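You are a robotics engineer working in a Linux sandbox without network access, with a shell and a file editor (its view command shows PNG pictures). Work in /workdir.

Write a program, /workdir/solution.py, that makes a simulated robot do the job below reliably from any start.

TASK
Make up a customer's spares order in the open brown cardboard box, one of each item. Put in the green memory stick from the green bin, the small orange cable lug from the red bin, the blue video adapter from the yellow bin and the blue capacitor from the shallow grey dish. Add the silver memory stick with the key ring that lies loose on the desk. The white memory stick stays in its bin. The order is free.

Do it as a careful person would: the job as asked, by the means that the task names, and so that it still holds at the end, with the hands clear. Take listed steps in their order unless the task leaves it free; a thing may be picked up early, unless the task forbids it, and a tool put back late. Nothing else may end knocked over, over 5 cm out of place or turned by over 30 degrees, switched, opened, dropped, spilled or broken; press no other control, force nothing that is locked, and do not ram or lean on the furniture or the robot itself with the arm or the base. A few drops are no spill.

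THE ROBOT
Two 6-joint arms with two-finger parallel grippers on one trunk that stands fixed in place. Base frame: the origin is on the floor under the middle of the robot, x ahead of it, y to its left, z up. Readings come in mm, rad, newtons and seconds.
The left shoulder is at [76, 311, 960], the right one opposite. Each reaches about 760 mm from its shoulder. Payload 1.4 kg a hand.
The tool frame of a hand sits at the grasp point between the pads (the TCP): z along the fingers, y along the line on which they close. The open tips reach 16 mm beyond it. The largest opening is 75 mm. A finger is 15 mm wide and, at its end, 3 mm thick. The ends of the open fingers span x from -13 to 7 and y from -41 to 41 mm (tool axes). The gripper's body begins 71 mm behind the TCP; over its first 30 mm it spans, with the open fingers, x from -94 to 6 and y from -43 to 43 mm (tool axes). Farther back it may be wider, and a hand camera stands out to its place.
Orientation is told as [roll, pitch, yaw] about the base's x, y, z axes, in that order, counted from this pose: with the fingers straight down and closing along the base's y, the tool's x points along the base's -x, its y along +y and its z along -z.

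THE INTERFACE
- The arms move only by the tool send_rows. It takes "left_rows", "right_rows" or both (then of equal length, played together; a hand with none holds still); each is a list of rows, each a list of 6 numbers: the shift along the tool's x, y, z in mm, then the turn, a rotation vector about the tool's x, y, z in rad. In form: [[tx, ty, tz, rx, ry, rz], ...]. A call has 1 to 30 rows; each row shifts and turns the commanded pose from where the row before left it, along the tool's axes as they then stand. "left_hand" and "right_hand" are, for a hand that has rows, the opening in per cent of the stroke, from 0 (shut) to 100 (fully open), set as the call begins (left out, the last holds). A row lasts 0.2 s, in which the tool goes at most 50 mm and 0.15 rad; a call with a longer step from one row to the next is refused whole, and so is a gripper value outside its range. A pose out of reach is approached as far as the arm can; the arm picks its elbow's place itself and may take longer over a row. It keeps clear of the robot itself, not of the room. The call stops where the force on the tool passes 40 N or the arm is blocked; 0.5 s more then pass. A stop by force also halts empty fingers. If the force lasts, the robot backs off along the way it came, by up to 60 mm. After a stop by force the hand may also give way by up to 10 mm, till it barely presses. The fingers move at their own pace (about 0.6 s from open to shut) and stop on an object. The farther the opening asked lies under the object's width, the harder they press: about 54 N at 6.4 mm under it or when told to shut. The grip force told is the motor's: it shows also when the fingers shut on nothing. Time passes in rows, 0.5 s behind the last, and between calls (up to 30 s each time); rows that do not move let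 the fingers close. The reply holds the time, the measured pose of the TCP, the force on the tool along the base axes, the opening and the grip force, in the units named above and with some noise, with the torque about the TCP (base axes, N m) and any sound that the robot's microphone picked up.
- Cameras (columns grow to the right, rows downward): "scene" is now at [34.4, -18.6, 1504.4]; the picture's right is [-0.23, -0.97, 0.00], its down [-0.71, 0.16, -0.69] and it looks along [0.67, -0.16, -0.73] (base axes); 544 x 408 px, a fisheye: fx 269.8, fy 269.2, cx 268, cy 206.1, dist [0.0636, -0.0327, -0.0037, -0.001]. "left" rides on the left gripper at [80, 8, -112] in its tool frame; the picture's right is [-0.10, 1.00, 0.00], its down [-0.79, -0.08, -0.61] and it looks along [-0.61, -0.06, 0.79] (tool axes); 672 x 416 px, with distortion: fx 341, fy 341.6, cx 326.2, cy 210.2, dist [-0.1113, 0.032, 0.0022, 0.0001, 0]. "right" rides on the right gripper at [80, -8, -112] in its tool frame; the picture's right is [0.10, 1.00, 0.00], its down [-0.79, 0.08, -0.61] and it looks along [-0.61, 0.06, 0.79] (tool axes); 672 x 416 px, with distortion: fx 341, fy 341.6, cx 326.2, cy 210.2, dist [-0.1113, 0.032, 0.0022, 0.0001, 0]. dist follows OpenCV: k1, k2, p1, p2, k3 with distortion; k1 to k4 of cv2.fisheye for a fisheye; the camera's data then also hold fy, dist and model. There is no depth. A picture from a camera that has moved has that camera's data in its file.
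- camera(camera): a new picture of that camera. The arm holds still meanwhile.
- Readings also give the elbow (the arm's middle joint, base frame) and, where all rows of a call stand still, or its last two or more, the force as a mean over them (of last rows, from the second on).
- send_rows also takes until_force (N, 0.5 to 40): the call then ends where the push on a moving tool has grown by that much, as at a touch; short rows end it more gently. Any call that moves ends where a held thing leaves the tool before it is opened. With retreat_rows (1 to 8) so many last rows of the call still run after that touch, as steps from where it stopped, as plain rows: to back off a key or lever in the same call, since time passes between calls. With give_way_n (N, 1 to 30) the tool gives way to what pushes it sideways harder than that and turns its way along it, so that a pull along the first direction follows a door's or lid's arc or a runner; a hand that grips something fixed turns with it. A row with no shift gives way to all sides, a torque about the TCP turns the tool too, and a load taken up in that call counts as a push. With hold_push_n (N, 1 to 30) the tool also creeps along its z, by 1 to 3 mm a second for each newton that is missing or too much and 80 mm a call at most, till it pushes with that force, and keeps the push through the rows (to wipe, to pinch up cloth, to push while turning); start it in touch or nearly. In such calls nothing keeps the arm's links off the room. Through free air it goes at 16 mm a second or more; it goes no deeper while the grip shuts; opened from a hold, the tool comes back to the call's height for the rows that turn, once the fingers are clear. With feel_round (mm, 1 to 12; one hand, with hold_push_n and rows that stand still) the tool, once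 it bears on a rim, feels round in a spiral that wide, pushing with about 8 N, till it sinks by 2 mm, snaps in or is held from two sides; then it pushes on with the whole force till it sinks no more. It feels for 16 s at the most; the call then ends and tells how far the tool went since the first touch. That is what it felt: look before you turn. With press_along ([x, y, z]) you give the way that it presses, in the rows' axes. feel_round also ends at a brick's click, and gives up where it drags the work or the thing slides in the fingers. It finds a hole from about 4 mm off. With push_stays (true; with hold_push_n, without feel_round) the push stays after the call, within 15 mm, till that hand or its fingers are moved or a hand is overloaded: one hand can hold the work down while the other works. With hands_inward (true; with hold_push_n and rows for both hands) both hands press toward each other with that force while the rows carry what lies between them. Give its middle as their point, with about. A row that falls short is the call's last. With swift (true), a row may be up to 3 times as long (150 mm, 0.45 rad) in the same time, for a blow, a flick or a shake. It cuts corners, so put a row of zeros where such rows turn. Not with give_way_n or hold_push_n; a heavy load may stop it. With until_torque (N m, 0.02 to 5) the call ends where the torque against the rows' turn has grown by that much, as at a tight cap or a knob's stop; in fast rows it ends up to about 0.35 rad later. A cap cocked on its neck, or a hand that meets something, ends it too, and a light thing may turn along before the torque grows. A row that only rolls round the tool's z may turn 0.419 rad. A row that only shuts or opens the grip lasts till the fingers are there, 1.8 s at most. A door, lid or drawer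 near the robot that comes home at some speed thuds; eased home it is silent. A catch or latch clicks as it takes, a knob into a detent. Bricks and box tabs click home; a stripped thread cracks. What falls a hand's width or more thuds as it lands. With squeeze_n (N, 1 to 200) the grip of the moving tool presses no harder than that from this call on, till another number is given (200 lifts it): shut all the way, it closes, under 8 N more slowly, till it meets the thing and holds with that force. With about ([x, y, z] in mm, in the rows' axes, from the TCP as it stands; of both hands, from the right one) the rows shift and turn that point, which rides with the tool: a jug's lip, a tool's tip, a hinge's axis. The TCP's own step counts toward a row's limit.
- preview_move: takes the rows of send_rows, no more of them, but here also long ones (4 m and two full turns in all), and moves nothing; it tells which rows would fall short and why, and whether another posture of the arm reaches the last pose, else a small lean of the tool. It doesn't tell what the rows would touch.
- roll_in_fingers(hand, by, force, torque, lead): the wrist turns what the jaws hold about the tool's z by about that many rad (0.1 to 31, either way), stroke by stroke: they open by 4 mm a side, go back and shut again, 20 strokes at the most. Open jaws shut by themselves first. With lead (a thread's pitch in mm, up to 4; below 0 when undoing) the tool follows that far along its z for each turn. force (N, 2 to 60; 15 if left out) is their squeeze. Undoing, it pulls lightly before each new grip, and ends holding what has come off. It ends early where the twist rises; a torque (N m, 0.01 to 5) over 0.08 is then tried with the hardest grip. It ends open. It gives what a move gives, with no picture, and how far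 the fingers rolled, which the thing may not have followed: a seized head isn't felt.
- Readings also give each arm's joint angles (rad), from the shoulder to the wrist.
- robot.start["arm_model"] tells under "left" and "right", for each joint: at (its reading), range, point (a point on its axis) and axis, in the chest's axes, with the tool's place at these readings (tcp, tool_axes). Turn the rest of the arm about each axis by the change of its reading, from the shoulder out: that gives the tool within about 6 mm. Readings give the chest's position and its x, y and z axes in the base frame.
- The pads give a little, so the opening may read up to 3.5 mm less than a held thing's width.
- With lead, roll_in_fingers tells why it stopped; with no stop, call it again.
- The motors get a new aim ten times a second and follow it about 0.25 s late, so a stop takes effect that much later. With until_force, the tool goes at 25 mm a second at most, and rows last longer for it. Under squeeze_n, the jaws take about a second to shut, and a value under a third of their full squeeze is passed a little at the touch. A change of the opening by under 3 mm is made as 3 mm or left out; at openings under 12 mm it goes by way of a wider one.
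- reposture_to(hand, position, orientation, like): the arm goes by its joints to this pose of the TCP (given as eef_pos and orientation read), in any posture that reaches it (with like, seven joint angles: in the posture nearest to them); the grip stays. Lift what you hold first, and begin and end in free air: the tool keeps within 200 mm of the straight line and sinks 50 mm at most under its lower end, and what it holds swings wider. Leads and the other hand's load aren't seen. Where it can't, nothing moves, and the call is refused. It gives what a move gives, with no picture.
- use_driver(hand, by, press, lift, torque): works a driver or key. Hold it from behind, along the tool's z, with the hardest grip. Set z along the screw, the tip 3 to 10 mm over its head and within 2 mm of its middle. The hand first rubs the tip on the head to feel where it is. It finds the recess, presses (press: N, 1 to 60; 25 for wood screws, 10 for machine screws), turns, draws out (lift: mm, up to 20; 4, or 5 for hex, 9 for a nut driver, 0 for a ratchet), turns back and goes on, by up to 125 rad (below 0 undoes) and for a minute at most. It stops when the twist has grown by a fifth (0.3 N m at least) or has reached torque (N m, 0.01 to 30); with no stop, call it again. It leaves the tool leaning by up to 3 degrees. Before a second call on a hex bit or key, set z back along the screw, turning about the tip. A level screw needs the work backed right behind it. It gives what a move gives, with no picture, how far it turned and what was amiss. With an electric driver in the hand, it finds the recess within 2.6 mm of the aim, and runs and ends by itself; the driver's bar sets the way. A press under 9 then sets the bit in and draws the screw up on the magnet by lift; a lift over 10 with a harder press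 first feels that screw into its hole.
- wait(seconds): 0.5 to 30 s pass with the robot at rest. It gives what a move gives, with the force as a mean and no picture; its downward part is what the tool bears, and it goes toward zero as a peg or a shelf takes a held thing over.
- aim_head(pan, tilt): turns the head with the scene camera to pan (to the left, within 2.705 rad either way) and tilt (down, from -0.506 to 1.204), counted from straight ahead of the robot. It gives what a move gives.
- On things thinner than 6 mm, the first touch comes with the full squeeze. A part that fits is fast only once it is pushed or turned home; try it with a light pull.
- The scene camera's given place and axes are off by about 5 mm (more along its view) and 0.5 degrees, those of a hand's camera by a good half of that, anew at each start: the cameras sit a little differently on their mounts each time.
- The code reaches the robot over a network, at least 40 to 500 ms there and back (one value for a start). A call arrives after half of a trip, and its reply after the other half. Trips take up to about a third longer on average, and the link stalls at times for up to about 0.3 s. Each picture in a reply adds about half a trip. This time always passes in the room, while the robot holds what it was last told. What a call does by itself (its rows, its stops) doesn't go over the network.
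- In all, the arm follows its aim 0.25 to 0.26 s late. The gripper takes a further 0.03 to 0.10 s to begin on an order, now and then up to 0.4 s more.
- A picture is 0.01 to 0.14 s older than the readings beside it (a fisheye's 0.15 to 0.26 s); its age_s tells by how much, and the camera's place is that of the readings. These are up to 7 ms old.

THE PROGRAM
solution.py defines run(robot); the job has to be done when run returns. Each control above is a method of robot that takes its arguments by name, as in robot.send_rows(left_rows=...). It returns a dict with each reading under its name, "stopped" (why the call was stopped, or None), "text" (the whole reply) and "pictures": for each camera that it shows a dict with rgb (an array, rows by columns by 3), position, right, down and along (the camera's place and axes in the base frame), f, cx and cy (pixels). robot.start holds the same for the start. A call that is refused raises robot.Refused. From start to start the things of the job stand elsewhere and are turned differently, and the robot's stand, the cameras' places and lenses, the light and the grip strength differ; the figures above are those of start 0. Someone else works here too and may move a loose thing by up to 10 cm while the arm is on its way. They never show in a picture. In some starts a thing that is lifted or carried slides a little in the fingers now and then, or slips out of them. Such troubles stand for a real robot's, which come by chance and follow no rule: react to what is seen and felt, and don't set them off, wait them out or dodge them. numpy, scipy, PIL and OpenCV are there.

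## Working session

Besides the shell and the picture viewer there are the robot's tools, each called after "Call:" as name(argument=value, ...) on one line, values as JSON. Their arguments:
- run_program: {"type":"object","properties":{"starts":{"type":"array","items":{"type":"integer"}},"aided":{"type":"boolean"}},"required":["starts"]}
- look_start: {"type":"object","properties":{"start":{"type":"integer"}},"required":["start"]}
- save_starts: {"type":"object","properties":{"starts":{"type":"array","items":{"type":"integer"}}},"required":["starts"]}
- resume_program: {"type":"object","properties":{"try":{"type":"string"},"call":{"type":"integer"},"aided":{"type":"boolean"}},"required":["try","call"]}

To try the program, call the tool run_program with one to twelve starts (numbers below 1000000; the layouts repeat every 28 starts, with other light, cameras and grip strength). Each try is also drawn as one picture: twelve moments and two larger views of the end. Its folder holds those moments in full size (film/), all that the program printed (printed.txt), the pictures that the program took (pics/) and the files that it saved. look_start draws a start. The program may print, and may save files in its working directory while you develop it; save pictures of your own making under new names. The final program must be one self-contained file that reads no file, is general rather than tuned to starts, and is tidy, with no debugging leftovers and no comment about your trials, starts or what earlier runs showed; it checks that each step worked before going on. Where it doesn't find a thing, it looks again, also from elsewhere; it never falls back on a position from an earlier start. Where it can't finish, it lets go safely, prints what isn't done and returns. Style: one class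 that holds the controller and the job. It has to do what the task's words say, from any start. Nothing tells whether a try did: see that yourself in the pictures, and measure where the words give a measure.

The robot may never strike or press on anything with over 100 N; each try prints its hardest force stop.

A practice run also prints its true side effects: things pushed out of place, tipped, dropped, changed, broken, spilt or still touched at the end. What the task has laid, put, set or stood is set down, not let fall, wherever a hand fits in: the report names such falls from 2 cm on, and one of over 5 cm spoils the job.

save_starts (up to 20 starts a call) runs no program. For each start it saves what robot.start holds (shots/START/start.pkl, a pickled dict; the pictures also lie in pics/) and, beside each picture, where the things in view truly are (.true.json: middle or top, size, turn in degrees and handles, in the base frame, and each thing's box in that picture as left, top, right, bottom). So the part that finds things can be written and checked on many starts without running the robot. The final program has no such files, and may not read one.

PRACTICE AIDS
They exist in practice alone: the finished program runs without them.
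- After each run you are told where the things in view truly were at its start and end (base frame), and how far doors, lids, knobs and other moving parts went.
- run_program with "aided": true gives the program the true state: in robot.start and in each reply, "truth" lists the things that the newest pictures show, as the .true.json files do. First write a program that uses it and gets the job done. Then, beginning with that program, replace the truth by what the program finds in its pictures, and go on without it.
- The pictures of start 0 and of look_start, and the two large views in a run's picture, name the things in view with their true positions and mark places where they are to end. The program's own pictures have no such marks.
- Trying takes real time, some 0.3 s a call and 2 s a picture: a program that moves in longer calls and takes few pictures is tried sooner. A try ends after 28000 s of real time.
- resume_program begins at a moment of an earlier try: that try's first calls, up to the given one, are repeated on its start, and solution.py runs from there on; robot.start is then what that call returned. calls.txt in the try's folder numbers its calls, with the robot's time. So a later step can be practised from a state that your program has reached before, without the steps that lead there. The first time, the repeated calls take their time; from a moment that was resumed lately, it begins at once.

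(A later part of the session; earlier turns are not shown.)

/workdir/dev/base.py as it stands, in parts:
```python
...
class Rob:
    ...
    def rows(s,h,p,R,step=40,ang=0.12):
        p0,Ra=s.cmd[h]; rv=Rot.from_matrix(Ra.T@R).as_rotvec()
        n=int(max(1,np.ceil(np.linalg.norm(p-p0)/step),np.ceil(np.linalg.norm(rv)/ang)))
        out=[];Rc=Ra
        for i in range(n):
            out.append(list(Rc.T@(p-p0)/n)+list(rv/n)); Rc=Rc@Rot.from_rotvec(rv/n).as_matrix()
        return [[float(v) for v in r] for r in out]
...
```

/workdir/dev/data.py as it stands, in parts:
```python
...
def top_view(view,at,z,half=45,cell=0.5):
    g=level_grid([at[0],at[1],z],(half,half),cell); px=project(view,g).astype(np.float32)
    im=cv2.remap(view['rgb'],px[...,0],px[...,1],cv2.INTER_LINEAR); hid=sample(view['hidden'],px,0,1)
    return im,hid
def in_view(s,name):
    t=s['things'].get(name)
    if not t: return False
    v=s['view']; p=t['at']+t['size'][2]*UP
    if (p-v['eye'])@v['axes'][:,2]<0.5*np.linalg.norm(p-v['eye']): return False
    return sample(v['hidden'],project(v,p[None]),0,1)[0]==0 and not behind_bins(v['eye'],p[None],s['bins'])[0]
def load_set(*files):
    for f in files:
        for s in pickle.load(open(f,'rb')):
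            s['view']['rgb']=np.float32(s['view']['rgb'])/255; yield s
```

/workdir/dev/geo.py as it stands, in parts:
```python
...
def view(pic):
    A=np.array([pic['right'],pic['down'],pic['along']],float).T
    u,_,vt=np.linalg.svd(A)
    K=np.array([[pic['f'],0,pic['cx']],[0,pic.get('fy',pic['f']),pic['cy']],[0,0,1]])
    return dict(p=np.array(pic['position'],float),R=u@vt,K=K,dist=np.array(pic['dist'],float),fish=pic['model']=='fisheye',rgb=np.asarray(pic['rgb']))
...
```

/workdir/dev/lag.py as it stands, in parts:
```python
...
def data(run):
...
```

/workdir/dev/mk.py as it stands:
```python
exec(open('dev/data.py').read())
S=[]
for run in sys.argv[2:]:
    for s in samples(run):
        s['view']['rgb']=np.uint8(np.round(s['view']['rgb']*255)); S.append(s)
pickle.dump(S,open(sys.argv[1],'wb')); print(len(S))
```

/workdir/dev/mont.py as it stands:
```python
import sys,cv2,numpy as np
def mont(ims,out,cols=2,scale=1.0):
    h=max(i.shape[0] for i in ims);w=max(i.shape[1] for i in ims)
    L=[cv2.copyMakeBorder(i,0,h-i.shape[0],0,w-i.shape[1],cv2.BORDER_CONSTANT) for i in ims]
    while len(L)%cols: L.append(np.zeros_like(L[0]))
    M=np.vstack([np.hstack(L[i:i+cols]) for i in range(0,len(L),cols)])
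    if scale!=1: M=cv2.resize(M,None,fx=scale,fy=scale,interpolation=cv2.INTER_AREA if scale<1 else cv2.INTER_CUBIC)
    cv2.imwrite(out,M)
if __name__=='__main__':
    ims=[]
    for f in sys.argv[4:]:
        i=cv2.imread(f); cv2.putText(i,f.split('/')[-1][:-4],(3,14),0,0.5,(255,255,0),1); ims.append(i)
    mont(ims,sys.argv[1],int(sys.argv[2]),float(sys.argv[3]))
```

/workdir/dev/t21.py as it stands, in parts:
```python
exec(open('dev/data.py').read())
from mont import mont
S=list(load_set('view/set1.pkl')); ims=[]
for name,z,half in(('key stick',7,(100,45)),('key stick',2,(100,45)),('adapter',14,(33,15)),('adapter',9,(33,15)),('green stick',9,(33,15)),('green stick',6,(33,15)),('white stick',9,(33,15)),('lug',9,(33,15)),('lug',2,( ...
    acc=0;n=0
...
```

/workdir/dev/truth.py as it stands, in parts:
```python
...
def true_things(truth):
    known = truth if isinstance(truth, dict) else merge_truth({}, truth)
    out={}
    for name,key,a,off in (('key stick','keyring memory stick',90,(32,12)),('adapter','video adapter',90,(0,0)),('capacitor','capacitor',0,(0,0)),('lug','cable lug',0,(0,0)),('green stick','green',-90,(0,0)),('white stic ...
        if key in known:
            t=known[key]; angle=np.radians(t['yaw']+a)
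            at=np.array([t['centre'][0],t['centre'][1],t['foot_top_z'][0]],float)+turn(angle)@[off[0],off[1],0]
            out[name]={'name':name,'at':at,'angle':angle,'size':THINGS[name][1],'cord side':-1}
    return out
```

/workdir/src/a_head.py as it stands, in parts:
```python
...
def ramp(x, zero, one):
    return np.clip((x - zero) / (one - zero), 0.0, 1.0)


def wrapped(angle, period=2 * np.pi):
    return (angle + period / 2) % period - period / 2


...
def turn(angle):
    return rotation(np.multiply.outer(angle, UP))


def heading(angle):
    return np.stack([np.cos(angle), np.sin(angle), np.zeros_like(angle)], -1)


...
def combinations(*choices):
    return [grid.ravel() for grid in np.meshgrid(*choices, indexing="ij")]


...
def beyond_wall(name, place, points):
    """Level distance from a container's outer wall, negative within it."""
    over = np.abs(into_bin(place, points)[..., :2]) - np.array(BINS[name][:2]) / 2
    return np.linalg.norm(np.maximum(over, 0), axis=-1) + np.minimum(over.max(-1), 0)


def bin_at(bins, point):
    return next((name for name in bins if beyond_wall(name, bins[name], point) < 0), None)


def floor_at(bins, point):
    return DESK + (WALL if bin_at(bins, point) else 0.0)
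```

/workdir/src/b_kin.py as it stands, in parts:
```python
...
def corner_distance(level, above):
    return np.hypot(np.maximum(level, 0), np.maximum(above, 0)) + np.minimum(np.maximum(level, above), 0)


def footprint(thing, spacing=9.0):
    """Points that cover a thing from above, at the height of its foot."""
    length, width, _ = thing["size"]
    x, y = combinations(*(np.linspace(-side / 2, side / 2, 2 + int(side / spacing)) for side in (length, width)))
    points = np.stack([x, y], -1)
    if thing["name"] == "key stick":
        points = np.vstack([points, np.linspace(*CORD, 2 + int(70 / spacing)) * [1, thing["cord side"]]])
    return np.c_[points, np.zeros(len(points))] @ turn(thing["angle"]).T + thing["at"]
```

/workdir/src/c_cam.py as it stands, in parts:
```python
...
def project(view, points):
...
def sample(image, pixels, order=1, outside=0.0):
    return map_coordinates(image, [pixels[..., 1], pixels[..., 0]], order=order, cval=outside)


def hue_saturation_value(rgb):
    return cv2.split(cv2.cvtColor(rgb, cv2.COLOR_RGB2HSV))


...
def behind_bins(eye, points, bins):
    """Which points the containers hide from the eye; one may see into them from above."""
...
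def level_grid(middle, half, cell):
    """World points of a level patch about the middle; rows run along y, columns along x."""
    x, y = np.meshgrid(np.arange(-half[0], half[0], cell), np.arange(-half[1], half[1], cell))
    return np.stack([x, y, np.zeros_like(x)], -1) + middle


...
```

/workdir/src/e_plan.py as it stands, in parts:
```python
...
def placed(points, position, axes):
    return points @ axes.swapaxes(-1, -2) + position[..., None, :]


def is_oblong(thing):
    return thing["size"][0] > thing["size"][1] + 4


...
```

View /workdir/view/m.png

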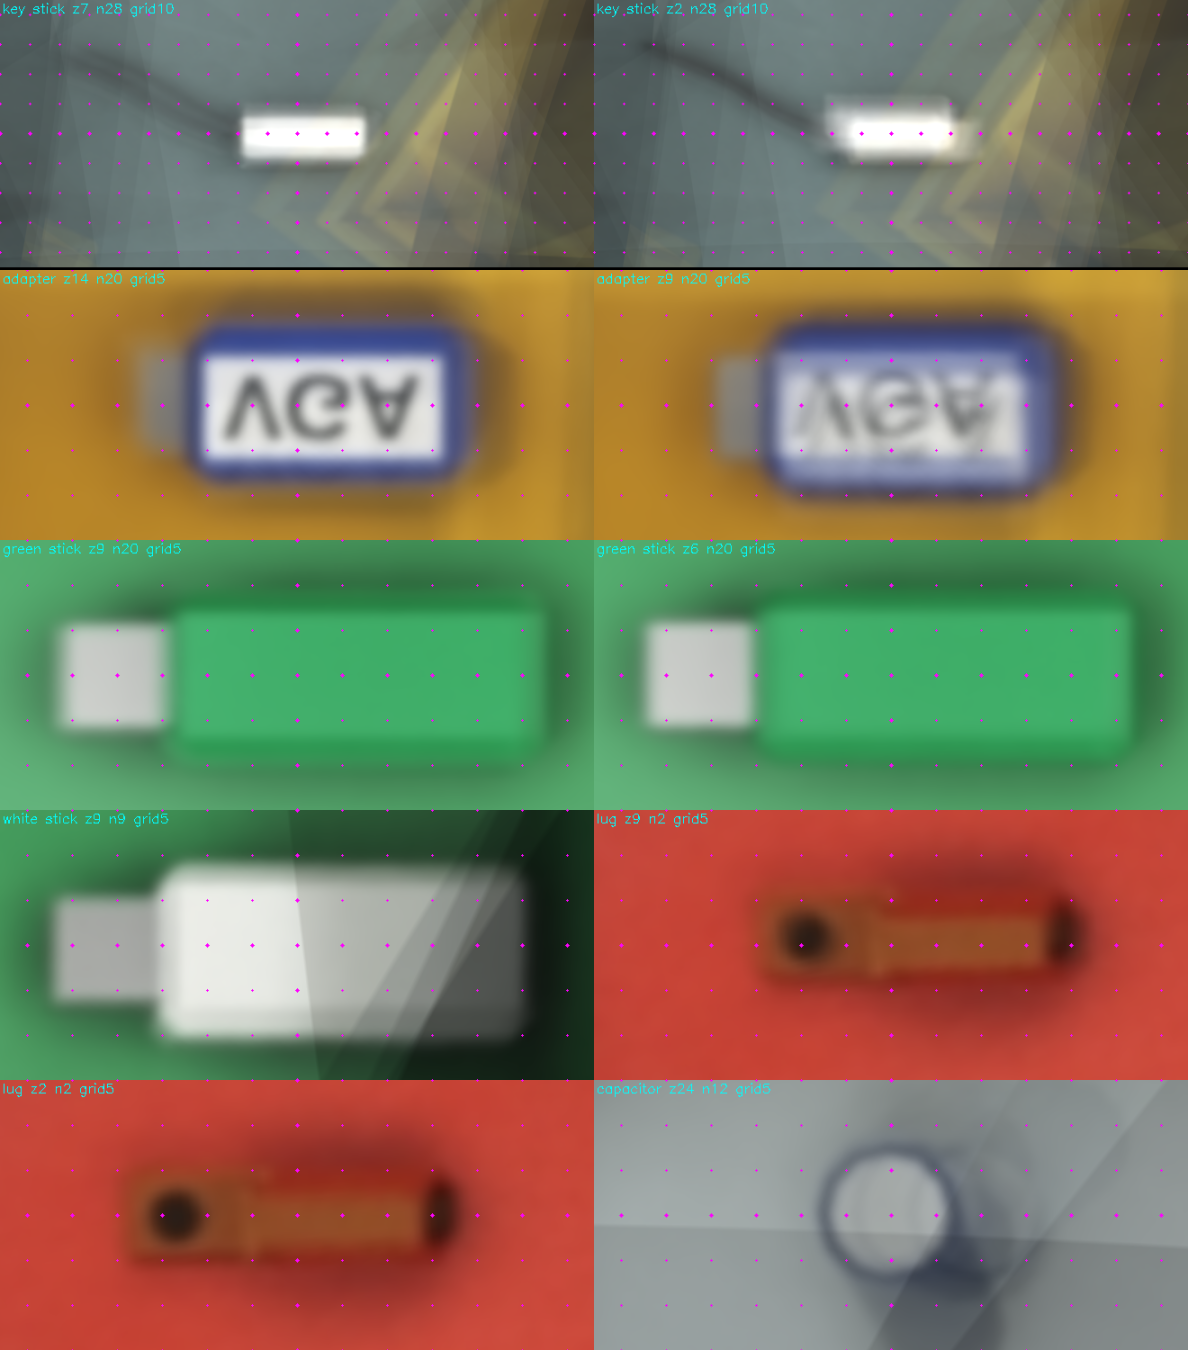

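```bash
cd /workdir && cat > src/d_see.py <<'EOF'
# ------------------------------------------------------------------ things

def cues(view, scale):
    """How far each pixel shows each mark of the things (0 to 1); scale is in pixels per mm."""
    def odd(millimetres):
        return 2 * int(millimetres * scale / 2) + 1

    def kernel(millimetres):
        return cv2.getStructuringElement(cv2.MORPH_ELLIPSE, (odd(millimetres),) * 2)

    rgb = view["rgb"] + np.float32(0.02)
    around = np.float32(cv2.medianBlur(np.uint8(255 * view["rgb"]), min(odd(56), 151)) / 255 + 0.02)
    (hue, saturation, value), (hue0, saturation0, value0) = hue_saturation_value(rgb), hue_saturation_value(around)
    light = np.log(rgb.sum(2) / around.sum(2))
    greyer = ramp(saturation0 - saturation, 0.06, 0.18) * ramp(light, -0.6, -0.35) * ramp(saturation0, 0.25, 0.35)
    pale = np.maximum(greyer, ramp(light, 0.15, 0.4)) * ramp(saturation, 0.45, 0.33)
    bluer = rgb[..., 2] / rgb.sum(2) - around[..., 2] / around.sum(2)
    blue = ramp(rgb[..., 2] / rgb[..., :2].max(2), 1.15, 1.45)
    green = ramp(rgb[..., 1] / rgb[..., ::2].max(2), 1.08, 1.22)
    warm = ramp(rgb[..., 0] / rgb[..., 1], 1.25, 1.45)
    unlike = np.maximum(ramp(np.abs(wrapped(hue - hue0, 360)), 3, 8), ramp(light, -0.15, -0.4))
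    thin = ramp(cv2.morphologyEx(np.log(rgb.sum(2)), cv2.MORPH_BLACKHAT, kernel(10)), 0.1, 0.3)
    return {
        "pale": pale,
        "thin and dark": cv2.dilate(thin, kernel(6)),
        "spot": ramp(np.log(value / value0), -0.5, -0.9),
        "blue": blue,
        "blue or label": cv2.morphologyEx(np.maximum(blue, pale), cv2.MORPH_CLOSE, kernel(6)),
        "navy": ramp(light, -0.1, -0.45) * ramp(bluer, 0.015, 0.06),
        "green": green,
        "green's edge": np.maximum(1 - green, ramp(light, -0.03, -0.14)),
        "copper": warm * unlike,
    }


def probes(middle, half, within, without=(0, 0)):
    """Points where a mark should show and points where it shouldn't: two bands round a rectangle."""
    step = np.clip(min(np.ptp(within), 2 * min(half) + np.ptp(within)) / 3, 1.0, 2.5)
    extent = np.array(half) + max(within + without)
    points = np.stack(combinations(*(np.linspace(-end, end, 2 + int(2 * end / step)) for end in extent)), -1)
    distance = corner_distance(*(np.abs(points) - half).T)
    return [points[(distance > low) & (distance < high)] + [middle, 0] for low, high in (within, without)]


def looks(name):
    """The ways in which a thing can look: what each tells of it, and its marks.

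    A mark is a cue, the heights at which it shows, its probes, its usual
    strength and the share of the likeness that is left without it.
    """
    return {
        "key stick": [({"cord side": side}, [
            ("pale", (2, 7), probes(0, (21, 7), (-7, 0), (0, 6)), 0.8, 0),
            ("thin and dark", (2,), [np.linspace(*CORD, 20)[2:] * [1, side], np.zeros((0, 2))], 0.8, 0.55)])
            for side in (-1, 1)],
        "adapter": [({}, [
            ("blue or label", (5, 12), probes(0, (18, 9), (-9, 0), (0, 5)), 0.75, 0),
            ("blue", (10,), probes(0, (18, 9), (-9, 2)), 0.25, 0)])],
        "capacitor": [({}, [
            ("navy", (24,), probes(0, (0, 0), (6.5, 8.6), (-1, 6)), 0.4, 0),
            ("navy", (4,), probes(0, (0, 0), (-1, 8), (8, 12)), 0.3, 0)]),
            ({"size": (24, 16, 16)}, [
                ("navy", (5, 11), probes(0, (12, 8), (-8, 0), (0, 5)), 1.0, 0)])],
        "green stick": [({}, [
            ("pale", (6.5,), probes(-21, (6, 6), (-6, 0), (0, 5)), 0.8, 0),
            ("green", (7,), probes(6, (21, 9), (-9, -1)), 0.95, 0),
            ("green's edge", (4,), probes(6, (21, 9), (0, 2.5), (-9, -2)), 0.4, 0.2)])],
        "lug": [({}, [
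            ("copper", (3, 7), probes(0, (18, 4.5), (-5, 0), (0.5, 5)), 0.6, 0),
            ("spot", (2,), probes(-13, (0, 0), (-1, 2.6), (3.5, 5.5)), 0.7, 0.65)])],
        "white stick": [({}, [
            ("pale", (3, 7), probes(0, (26, 9), (-9, 0), (0, 6)), 0.8, 0)])],
    }[name]


def layer(view, cue, grid, heights, unseen):
    """A cue laid out on the floor plan: the least that it shows at these heights, NaN where hidden."""
    return np.where(unseen, np.nan, np.min([sample(cue, project(view, grid + height * UP)) for height in heights], 0))


def out_of_sight(view, points, bins):
    rays = points - view["eye"]
    return (sample(view["hidden"], project(view, points), 0, 1) > 0) | behind_bins(view["eye"], points, bins) \
        | (rays @ view["axes"][:, 2] < 0.5 * np.linalg.norm(rays, axis=-1))


def likeness(marks, layers, poses, corner, cell):
    """How well the marks show for each pose (x, y, angle)."""
    total, spin = np.ones(len(poses)), turn(poses[:, 2])[:, :2, :2]
    for (_, _, bands, usual, left), plan in zip(marks, layers):
        means, seen = [], []
        for band in bands:
            values = sample(plan, (placed(band, poses[:, :2], spin) - corner) / cell, 0, np.nan)
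            count = np.isfinite(values).sum(1)
            means.append(np.nansum(values, 1) / np.maximum(count, 1))
            seen.append((count + 1e-6) / (len(band) + 1e-6))
        strength = np.maximum(means[0] - means[1], 0) / usual * ramp(np.min(seen, 0), 0.15, 0.75)
        total *= left + (1 - left) * np.minimum(strength, 0.85 + 0.15 * strength)
    return total


def find_thing(view, name, near, reach, bins, others=()):
    """The best match for a thing within reach of a place, with its likeness (about 1 if sure), or None."""
    scale = view["focal"][0] / np.linalg.norm(near - view["eye"])
    cell = max(1.0, 0.6 / scale, reach / 150)
    grid = level_grid([near[0], near[1], DESK], (reach + 90, reach + 90), cell)
    corner, free = grid[0, 0, :2], np.linalg.norm(grid - near, axis=-1) < reach
    for container, place in bins.items():
        beyond = beyond_wall(container, place, grid)
        grid[beyond < 0, 2], free[np.abs(beyond + WALL / 2) < WALL] = DESK + WALL, False
    for other in others:
        free &= np.linalg.norm(grid - other["at"], axis=-1) > other["size"][0] / 2 + 4
    marks_shown, best = cues(view, scale), None
    unseen = out_of_sight(view, grid + THINGS[name][1][2] / 2 * UP, bins)
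    for facts, marks in looks(name):
        layers = [layer(view, marks_shown[cue], grid, heights, unseen) for cue, heights, *_ in marks]
        first, stride = cv2.GaussianBlur(np.nan_to_num(layers[0]), (0, 0), 4 / cell) * free, int(np.ceil(2.5 / cell))
        strengths = first[::stride, ::stride].ravel()
        places = grid[::stride, ::stride].reshape(-1, 3)[np.argsort(-strengths)[:min(400, (strengths > 0.12).sum())]]
        index, angle = combinations(range(len(places)), np.arange(48) * np.pi / 24)
        poses = (places[index] - marks[0][2][0][:, 0].mean() * heading(angle)) * [1, 1, 0] + np.outer(angle, UP)
        for step in (1.0, 0.6, 0.3, 0):
            scores = likeness(marks, layers, poses, corner, cell)
            poses = poses[np.argsort(-scores)[:12]]
            if step:
                nudges = np.stack(combinations(*[(-step, 0, step)] * 3), -1) * [1.6 * cell, 1.6 * cell, 0.06]
                poses = (poses[:, None] + nudges).reshape(-1, 3)
        if len(poses) and (not best or scores.max() > best["likeness"]):
            at = np.r_[poses[0, :2], floor_at(bins, np.r_[poses[0, :2], DESK])]
            best = {"name": name, "at": at, "angle": poses[0, 2], "size": THINGS[name][1], **facts,
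                    "likeness": scores.max()}
    return best
EOF
cat > dev/t22.py <<'EOF'
exec(open('dev/data.py').read())
from mont import mont
import time
np.set_printoptions(precision=1,suppress=True,linewidth=200)
name=sys.argv[1]; S=list(load_set(*(sys.argv[2:] or ['view/set1.pkl']))); ims=[]; rows=[]; t0=time.time()
rng=np.random.default_rng(0)
for s in S:
    t=s['things'].get(name)
    if s['hand']=='scene' or not t or t['at'][2]>768 or not in_view(s,name): continue
    d=t['at']-s['view']['eye']
    if np.linalg.norm(d)>340: continue
    near=t['at']+np.r_[rng.uniform(-30,30,2),0]
    f=find_thing(s['view'],name,near,100,s['bins'])
    fake=find_thing(s['view'],name,near,100,s['bins'],[dict(t,size=(70,0,0))])
    e=f['at']-t['at'] if f else np.full(3,99.); a=np.degrees(wrapped(f['angle']-t['angle'],np.pi))*is_oblong(t) if f else 99
    own=turn(-t['angle'])@e; L=f['likeness'] if f else 0; Lf=fake['likeness'] if fake else 0
    home=bin_at(s['bins'],t['at'])
    flip=f and name=='key stick' and (abs(wrapped(f['angle']-t['angle']))>1 or f['cord side']!=-1)
    rows.append((L,Lf,own[0],own[1],a,home==THINGS[name][0]))
    if L<0.6 or Lf>0.4 or np.linalg.norm(e)>4.5 or abs(a)>6 or flip or f['size']!=t['size']:
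        for g in [f]+([fake] if Lf>0.4 else []):
            c=g['at'] if g is fake and g else t['at']
            im,hid=top_view(s['view'],c,t['at'][2]+t['size'][2],half=50,cell=0.5); im=np.uint8(im[...,::-1]*255*np.where(hid>0,.6,1)[...,None]).copy()
            if g:
                for p in footprint(g): cv2.circle(im,tuple(np.int32((p[:2]-c[:2]+50)*2)),1,(255,0,255),-1)
            cv2.putText(im,f"{s['run'][1:].replace('start','')}:{s['call']} {'FAKE ' if g is fake else ''}{g['likeness'] if g else 0:.2f}",(2,12),0,0.4,(255,255,0),1); ims.append(im)
R=np.array(rows); print(name,len(R),'%.2fs each'%((time.time()-t0)/len(R)/2))
for k in (1,0):
    r=R[R[:,5]==k]
    if not len(r): continue
    g=r[r[:,0]>.5]
    print('home' if k else 'else',len(r),'L pct',np.round(np.percentile(r[:,0],[0,10,50,90]),2).tolist(),'fake',np.round(np.percentile(r[:,1],[50,90,100]),2).tolist(),'bias',np.median(g[:,2:5],0),'p90',np.percentile(np.abs(g[:,2:5]),90,axis=0) if len(g) else '')
if ims: mont(ims[:35],f"view/{name[0]}.png",7)
EOF
(for n in "key stick" adapter capacitor; do python3 dev/t22.py "$n"; done) & (for n in "green stick" lug "white stick"; do python3 dev/t22.py "$n"; done); wait
```

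```text
Traceback (most recent call last):
  File "/workdir/dev/t22.py", line 14, in <module>
    fake=find_thing(s['view'],name,near,100,s['bins'],[dict(t,size=(70,0,0))])
  File "<string>", line 625, in find_thing
IndexError: arrays used as indices must be of integer (or boolean) type
Traceback (most recent call last):
  File "/workdir/dev/t22.py", line 14, in <module>
    fake=find_thing(s['view'],name,near,100,s['bins'],[dict(t,size=(70,0,0))])
  File "<string>", line 625, in find_thing
IndexError: arrays used as indices must be of integer (or boolean) type
Traceback (most recent call last):
  File "/workdir/dev/t22.py", line 14, in <module>
    fake=find_thing(s['view'],name,near,100,s['bins'],[dict(t,size=(70,0,0))])
  File "<string>", line 625, in find_thing
IndexError: arrays used as indices must be of integer (or boolean) type
Traceback (most recent call last):
  File "/workdir/dev/t22.py", line 13, in <module>
    f=find_thing(s['view'],name,near,100,s['bins'])
  File "<string>", line 625, in find_thing
IndexError: arrays used as indices must be of integer (or boolean) type
Traceback (most recent call last):
  File "/workdir/dev/t22.py", line 14, in <module>
    fake=find_thing(s['view'],name,near,100,s['bins'],[dict(t,size=(70,0,0))])
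  File "<string>", line 625, in find_thing
IndexError: arrays used as indices must be of integer (or boolean) type
Traceback (most recent call last):
  File "/workdir/dev/t22.py", line 14, in <module>
    fake=find_thing(s['view'],name,near,100,s['bins'],[dict(t,size=(70,0,0))])
  File "<string>", line 625, in find_thing
IndexError: arrays used as indices must be of integer (or boolean) type
```

```bash
cd /workdir && python3 - <<'EOF'
s=open('src/d_see.py').read()
s=s.replace("        index, angle = combinations(range(len(places))","        if not len(places):\n            continue\n        index, angle = combinations(range(len(places))")
s=s.replace('if len(poses) and (not best or scores.max() > best["likeness"]):','if not best or scores.max() > best["likeness"]:')
open('src/d_see.py','w').write(s)
EOF
(for n in "key stick" adapter capacitor; do python3 dev/t22.py "$n"; done) & (for n in "green stick" lug "white stick"; do python3 dev/t22.py "$n"; done); wait
```

```text
key stick 77 0.48s each
home 33 L pct [0.34, 0.61, 0.88, 0.95] fake [0.0, 0.13, 0.57] bias [3.2 0.5 0.3] p90 [7.1 4.7 2.5]
else 44 L pct [0.21, 0.39, 0.76, 0.99] fake [0.22, 0.44, 0.75] bias [ 3.   0.6 -0. ] p90 [5.5 2.5 4.1]
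green stick 45 0.84s each
home 35 L pct [0.0, 0.84, 1.17, 1.2] fake [0.57, 0.69, 0.83] bias [-0.4 -0.5 -0. ] p90 [1.5 1.  2.6]
else 10 L pct [0.85, 1.03, 1.12, 1.17] fake [0.0, 0.06, 0.07] bias [-0.3  0.4  1.3] p90 [1.5 3.  3.3]
lug 47 0.43s each
home 43 L pct [0.57, 1.01, 1.04, 1.06] fake [0.29, 0.46, 0.67] bias [ 2.9  0.1 -1. ] p90 [4.2 2.  9.8]
else 4 L pct [0.58, 0.72, 1.07, 1.09] fake [0.18, 0.28, 0.29] bias [ 1.  -0.6 34.1] p90 [ 2.3  4.4 78.7]
white stick 18 0.43s each
home 18 L pct [0.65, 0.89, 0.97, 1.0] fake [0.22, 0.47, 0.63] bias [1.5 0.1 0.3] p90 [4.6 1.3 5.5]
adapter 77 0.46s each
home 55 L pct [0.0, 1.0, 1.07, 1.15] fake [0.0, 0.0, 0.1] bias [1.3 0.1 0.2] p90 [4.1 2.8 2.1]
else 22 L pct [0.93, 0.97, 1.04, 1.1] fake [0.0, 0.42, 0.65] bias [3.2 0.4 0.1] p90 [5.1 1.7 3.1]
capacitor 48 0.56s each
home 30 L pct [0.46, 0.77, 0.98, 1.19] fake [0.57, 0.98, 1.07] bias [ 0.5 -0.6  0. ] p90 [ 58.6 102.3   0. ]
else 18 L pct [0.57, 0.63, 1.0, 1.24] fake [0.69, 1.01, 1.03] bias [ 0.  -0.4  0. ] p90 [56.1 54.6  0. ]
```

View /workdir/view/c.png

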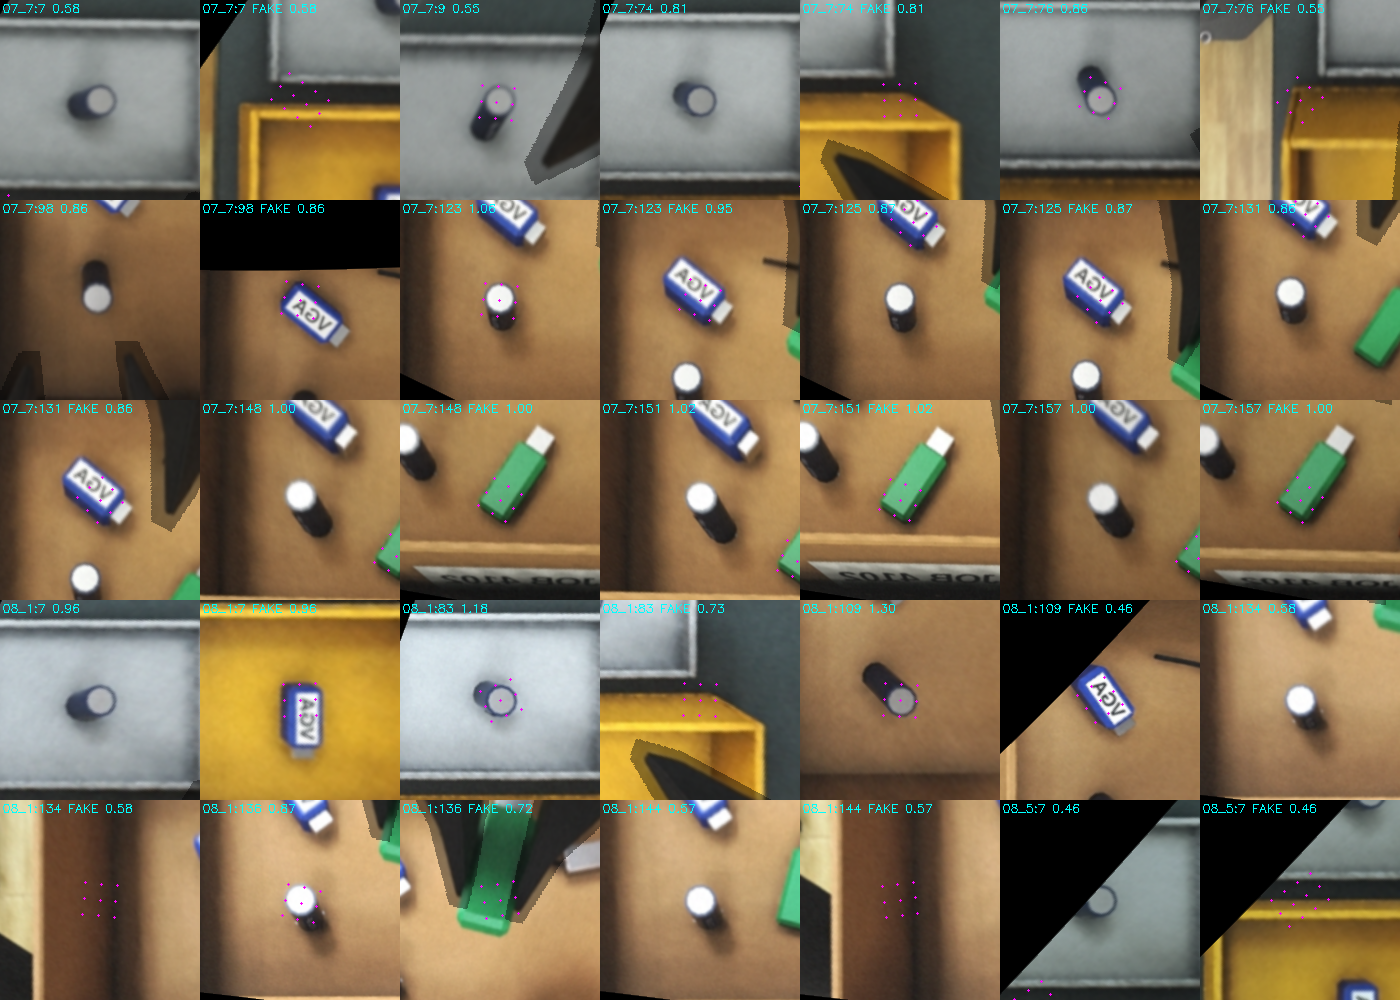

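View /workdir/view/g.png

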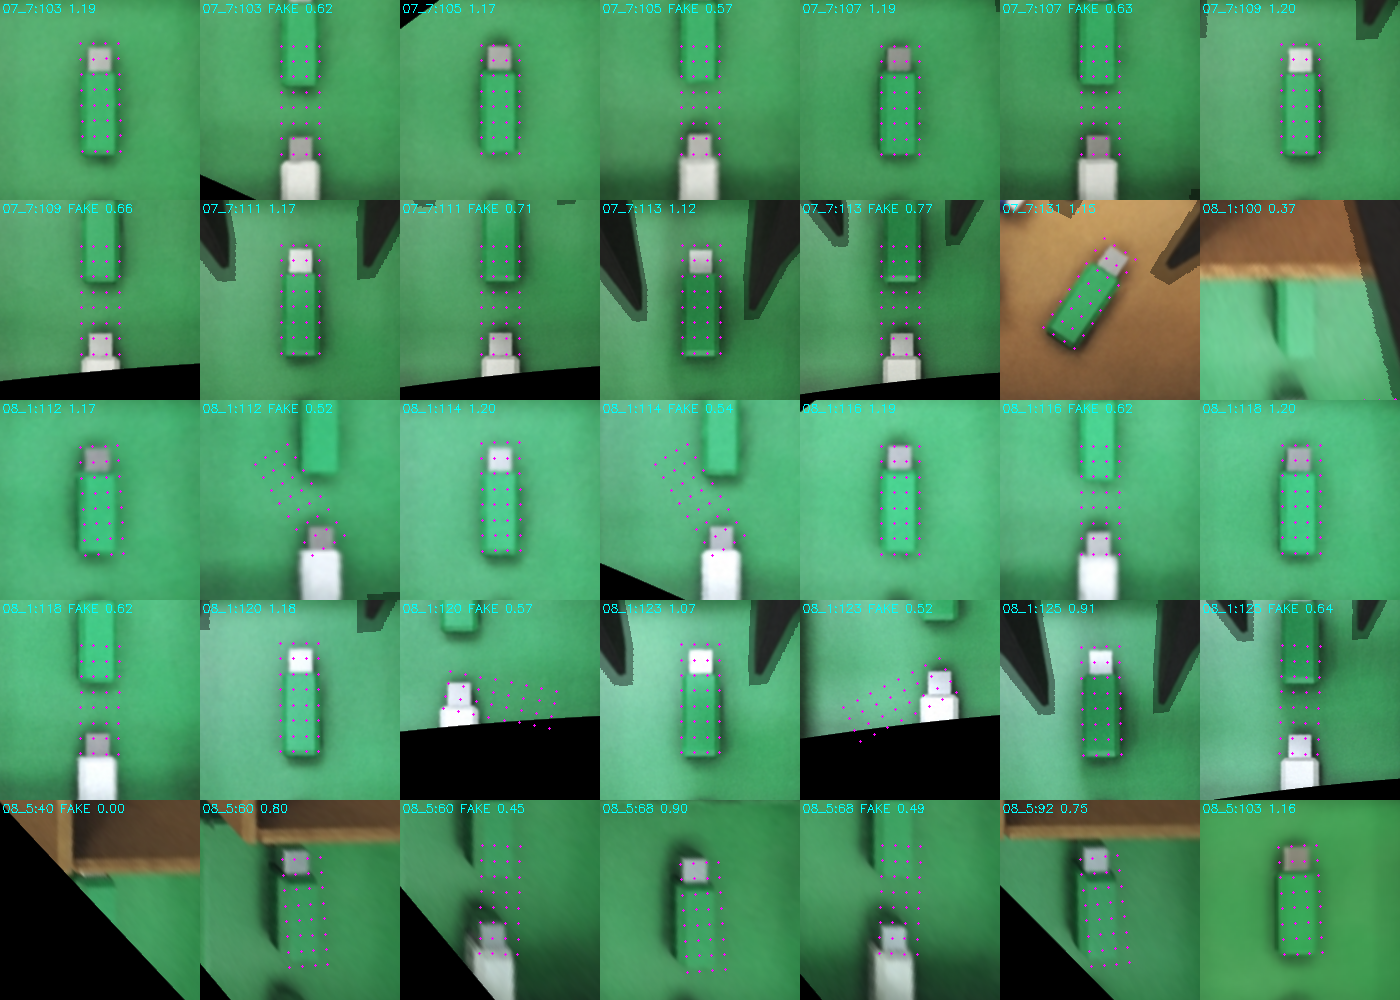

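View /workdir/view/k.png

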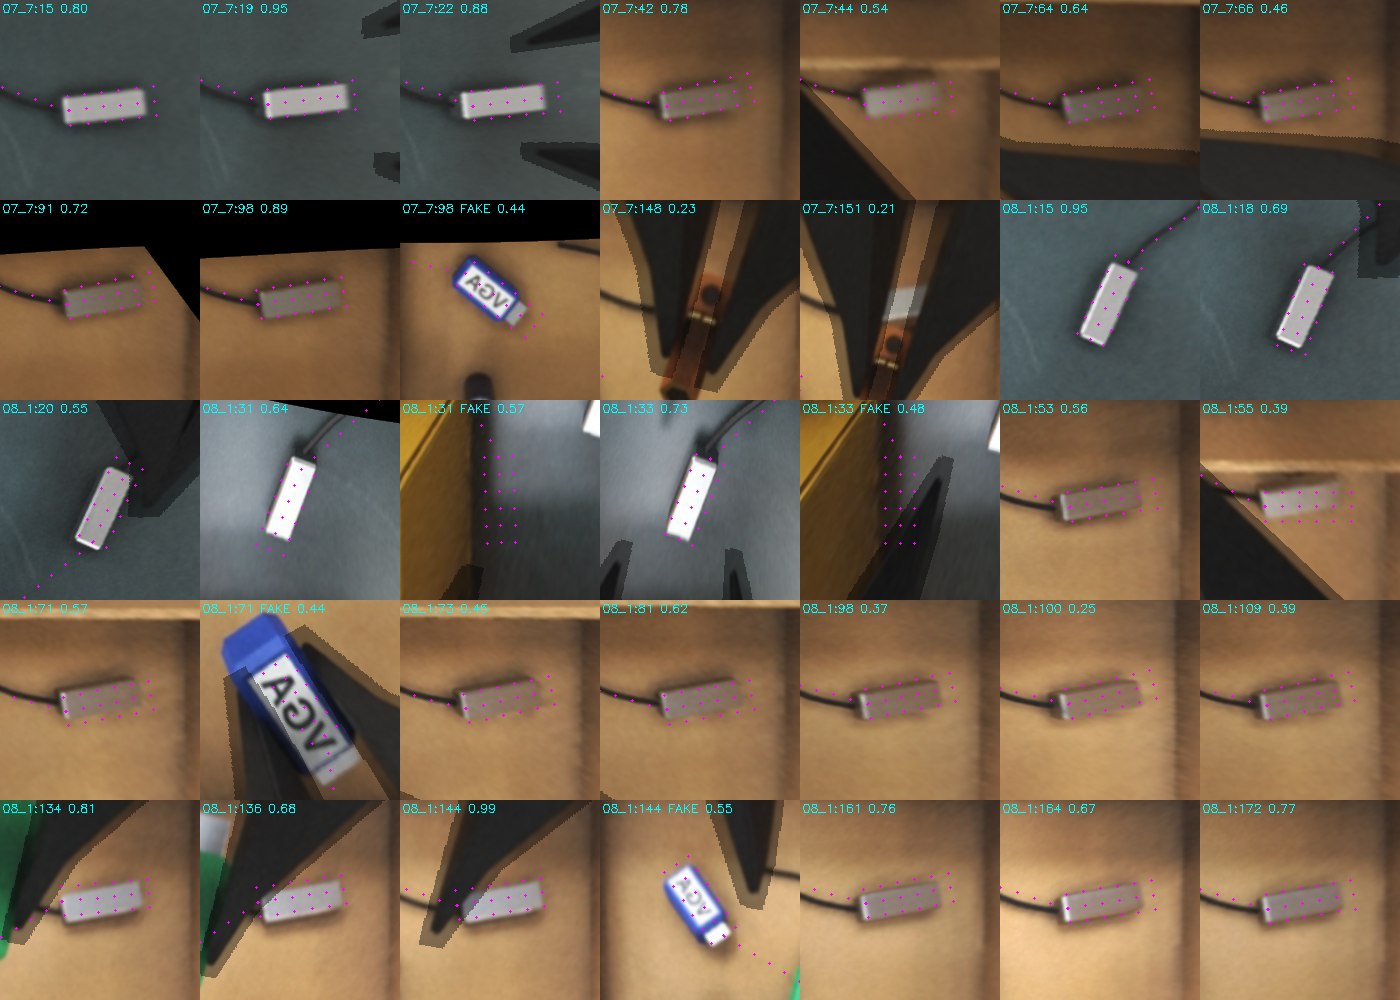

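```bash
cd /workdir && sed -i "s/90,(32,12))/90,(34,12))/; s/'video adapter',90,(0,0)/'video adapter',90,(0,0)/" dev/truth.py && python3 dev/mk.py view/set1.pkl 007_start7 008_start1 008_start5 008_start15 008_start20 && cat > src/d_see.py <<'EOF'
# ------------------------------------------------------------------ things

def cues(view, scale):
    """How far each pixel shows each mark of the things (0 to 1); scale is in pixels per mm."""
    def odd(millimetres):
        return 2 * int(millimetres * scale / 2) + 1

    def morph(image, operation, millimetres):
        return cv2.morphologyEx(image, operation, cv2.getStructuringElement(cv2.MORPH_ELLIPSE, (odd(millimetres),) * 2))

    rgb = view["rgb"] + np.float32(0.02)
    around = np.float32(cv2.medianBlur(np.uint8(255 * view["rgb"]), min(odd(56), 151)) / 255 + 0.02)
    (hue, saturation, value), (hue0, saturation0, value0) = hue_saturation_value(rgb), hue_saturation_value(around)
    (red, green, blue), total = cv2.split(rgb), rgb.sum(2)
    light = np.log(total / around.sum(2))
    greyer = ramp(saturation0 - saturation, 0.04, 0.14) * ramp(light, -0.7, -0.45) * ramp(saturation0, 0.25, 0.35)
    pale = np.maximum(greyer, ramp(light, 0.15, 0.4)) * ramp(saturation, 0.5, 0.38)
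    navy = ramp(light, -0.08, -0.4) * ramp(blue / total - around[..., 2] / around.sum(2), 0.01, 0.05) \
        * ramp(blue / green, 0.75, 0.9) * ramp(blue / red, 0.6, 0.75)
    unlike = np.maximum(ramp(np.abs(wrapped(hue - hue0, 360)), 3, 8), ramp(light, -0.15, -0.4))
    is_blue, is_green = ramp(blue / np.maximum(red, green), 1.15, 1.45), ramp(green / np.maximum(red, blue), 1.08, 1.22)
    return {
        "pale": pale,
        "cord": morph(ramp(morph(np.log(total), cv2.MORPH_BLACKHAT, 10), 0.1, 0.3), cv2.MORPH_DILATE, 6),
        "hole": ramp(np.log(value / value0), -0.5, -0.9),
        "blue": is_blue,
        "blue and label": morph(np.maximum(is_blue, pale), cv2.MORPH_CLOSE, 6),
        "navy": navy,
        "navy and lid": ramp(morph(np.maximum(navy, pale), cv2.MORPH_CLOSE, 15), 0.1, 0.6),
        "green": is_green,
        "green's edge": np.maximum(1 - is_green, ramp(light, -0.03, -0.14)),
        "copper": ramp(red / green, 1.25, 1.45) * unlike,
    }


def probes(middle, half, within, without=()):
    """Points in a band round a rectangle where a mark should show, then, side by side, where it shouldn't."""
    extent = np.array(half) + max(within + without)
    step = np.clip(np.ptp(within) / 3, 1.0, 2.2)
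    points = np.stack(combinations(*(np.linspace(-end, end, 2 + int(2 * end / step)) for end in extent)), -1)
    over = np.abs(points) - half
    distance, side = corner_distance(*over.T), np.where(over[:, 0] > over[:, 1], points[:, 0] > 0, 2 + (points[:, 1] > 0))
    bands = [(distance > within[0]) & (distance < within[1])]
    bands += [(distance > without[0]) & (distance < without[1]) & (side == i) for i in range(4) if without]
    return [points[band] + [middle, 0] for band in bands]


def looks(name):
    """The ways in which a thing can look: what each tells of it, and its marks.

    A mark is a cue, the heights at which it shows, its probes, its usual
    strength and the share of the likeness that is left without it.
    """
    return {
        "key stick": [({"cord side": side}, [
            ("pale", (7,), probes(0, (21, 7), (-7, 0), (0.5, 8)), 0.7, 0),
            ("cord", (2,), [np.linspace(*CORD, 20)[2:] * [1, side]], 0.8, 0.55)]) for side in (-1, 1)],
        "adapter": [({}, [
            ("blue and label", (5, 12), probes(0, (18, 9), (-9, 0), (1, 7)), 0.7, 0),
            ("blue", (10,), probes(0, (18, 9), (-9, 2)), 0.25, 0)])],
        "capacitor": [({}, [
            ("navy and lid", (3, 13, 23), probes(0, (0, 0), (-1, 8), (8.5, 14)), 0.75, 0),
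            ("navy", (3,), probes(0, (0, 0), (-1, 8)), 0.3, 0),
            ("navy", (24,), probes(0, (0, 0), (6.5, 8.6), (-1, 5.5)), 0.3, 0.4)]),
            ({"size": (24, 16, 16)}, [
                ("navy", (5, 11), probes(0, (12, 8), (-8, 0), (1, 7)), 1.0, 0)])],
        "green stick": [({}, [
            ("pale", (6.5,), probes(-21, (6, 6), (-6, 0), (0.5, 7)), 0.75, 0),
            ("green", (7,), probes(6, (21, 9), (-9, -1)), 0.95, 0),
            ("green's edge", (4,), probes(6, (21, 9), (0, 2.5)), 0.6, 0.1)])],
        "lug": [({}, [
            ("copper", (3, 7), probes(0, (18, 4.5), (-5, 0), (1, 7)), 0.6, 0),
            ("hole", (2,), probes(-13, (0, 0), (-1, 2.6), (3.5, 5.5)), 0.6, 0.65)])],
        "white stick": [({}, [
            ("pale", (3, 7), probes(0, (26, 9), (-9, 0), (1, 7)), 0.75, 0)])],
    }[name]


def layer(view, cue, grid, heights, unseen):
    """A cue laid out on the floor plan: the least that it shows at these heights, NaN where hidden."""
    return np.where(unseen, np.nan, np.min([sample(cue, project(view, grid + height * UP)) for height in heights], 0))


def out_of_sight(view, points, bins):
    rays = points - view["eye"]
    return (sample(view["hidden"], project(view, points), 0, 1) > 0) | behind_bins(view["eye"], points, bins) \
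        | (rays @ view["axes"][:, 2] < 0.5 * np.linalg.norm(rays, axis=-1))


def likeness(marks, layers, poses, corner, cell):
    """How well the marks show for each pose (x, y, angle); the side that stands out least counts most."""
    total, spin = np.ones(len(poses)), turn(poses[:, 2])[:, :2, :2]
    for (_, _, bands, usual, left), plan in zip(marks, layers):
        values = [sample(plan, (placed(band, poses[:, :2], spin) - corner) / cell, 0, np.nan) for band in bands]
        within, *sides = [np.nansum(band, 1) / np.maximum(np.isfinite(band).sum(1), 1) for band in values]
        without = 0.6 * np.max(sides, 0) + 0.4 * np.mean(sides, 0) if sides else 0
        seen = np.isfinite(np.hstack(values)).mean(1)
        strength = np.maximum(within - without, 0) / usual * ramp(seen, 0.3, 0.8)
        total *= left + (1 - left) * np.minimum(strength, 0.85 + 0.15 * strength)
    return total


def find_thing(view, name, near, reach, bins, others=()):
    """The best match for a thing within reach of a place, with its likeness (about 1 if sure), or None."""
    scale = view["focal"][0] / np.linalg.norm(near - view["eye"])
    cell = max(1.0, 0.6 / scale, reach / 150)
    grid = level_grid([near[0], near[1], DESK], (reach + 90, reach + 90), cell)
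    corner, free = grid[0, 0, :2], np.linalg.norm(grid - near, axis=-1) < reach
    for container, place in bins.items():
        beyond = beyond_wall(container, place, grid)
        grid[beyond < 0, 2], free[np.abs(beyond + WALL / 2) < WALL] = DESK + WALL, False
    for other in others:
        free &= np.linalg.norm(grid - other["at"], axis=-1) > other["size"][0] / 2 + 4
    marks_shown, best = cues(view, scale), None
    unseen = out_of_sight(view, grid + THINGS[name][1][2] / 2 * UP, bins)
    for facts, marks in looks(name):
        layers = [layer(view, marks_shown[cue], grid, heights, unseen) for cue, heights, *_ in marks]
        first, stride = cv2.GaussianBlur(np.nan_to_num(layers[0]), (0, 0), 4 / cell) * free, int(np.ceil(2.5 / cell))
        strengths = first[::stride, ::stride].ravel()
        places = grid[::stride, ::stride].reshape(-1, 3)[np.argsort(-strengths)[:min(400, (strengths > 0.12).sum())]]
        if not len(places):
            continue
        index, angle = combinations(range(len(places)), np.arange(48) * np.pi / 24)
        poses = (places[index] - marks[0][2][0][:, 0].mean() * heading(angle)) * [1, 1, 0] + np.outer(angle, UP)
        for step in (1.0, 0.6, 0.3, 0):
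            scores = likeness(marks, layers, poses, corner, cell)
            poses = poses[np.argsort(-scores)[:12]]
            if step:
                nudges = np.stack(combinations(*[(-step, 0, step)] * 3), -1) * [1.6 * cell, 1.6 * cell, 0.06]
                poses = (poses[:, None] + nudges).reshape(-1, 3)
        if not best or scores.max() > best["likeness"]:
            at = np.r_[poses[0, :2], floor_at(bins, np.r_[poses[0, :2], DESK])]
            best = {"name": name, "at": at, "angle": poses[0, 2], "size": THINGS[name][1], **facts,
                    "likeness": scores.max()}
    return best
EOF
cat > dev/all22.sh <<'EOF'
(for n in "key stick" adapter ; do python3 dev/t22.py "$n" "$@"; done) > view/a.txt & (for n in capacitor "green stick" lug "white stick"; do python3 dev/t22.py "$n" "$@"; done) > view/b.txt; wait; cat view/a.txt view/b.txt
EOF
sh dev/all22.sh
```

```text
225
key stick 78 0.57s each
home 33 L pct [0.54, 0.68, 1.06, 1.07] fake [0.0, 0.17, 0.57] bias [-0.1  0.7  0.5] p90 [3.3 3.8 6. ]
else 45 L pct [0.3, 0.53, 0.98, 1.05] fake [0.27, 0.54, 0.77] bias [-0.6  0.3  0.2] p90 [7.7 1.6 4.6]
adapter 77 0.57s each
home 55 L pct [0.0, 1.0, 1.1, 1.15] fake [0.0, 0.0, 0.1] bias [ 1.  -0.2  0.2] p90 [3.6 2.6 4.3]
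else 22 L pct [1.11, 1.12, 1.14, 1.17] fake [0.0, 0.31, 0.48] bias [ 2.1 -0.1  0. ] p90 [3.5 1.1 3.7]
capacitor 48 0.59s each
home 30 L pct [0.26, 0.45, 0.65, 1.3] fake [0.36, 0.6, 0.63] bias [ 0.2 -0.4  0. ] p90 [51.2 88.7  0. ]
else 18 L pct [0.35, 1.14, 1.22, 1.34] fake [0.43, 0.6, 0.67] bias [-0.1 -0.2  0. ] p90 [1.8 1.2 0. ]
green stick 45 0.73s each
home 35 L pct [0.0, 0.74, 1.11, 1.13] fake [0.43, 0.63, 0.94] bias [-0.3 -0.6 -0.8] p90 [4.2 1.  2.4]
else 10 L pct [1.12, 1.12, 1.14, 1.14] fake [0.0, 0.17, 0.21] bias [-0.4  0.7  0.4] p90 [1.3 3.  3.6]
lug 47 0.46s each
home 43 L pct [0.51, 1.01, 1.05, 1.08] fake [0.23, 0.42, 0.65] bias [ 2.6  0.  -0.3] p90 [4.1 2.6 9.4]
else 4 L pct [0.54, 0.7, 1.09, 1.1] fake [0.15, 0.21, 0.21] bias [ 1.   1.5 45.3] p90 [ 4.   3.9 79.6]
white stick 18 0.49s each
home 18 L pct [0.74, 1.02, 1.03, 1.04] fake [0.37, 0.64, 0.74] bias [0.6 0.1 0.2] p90 [6.9 1.1 5.6]
```

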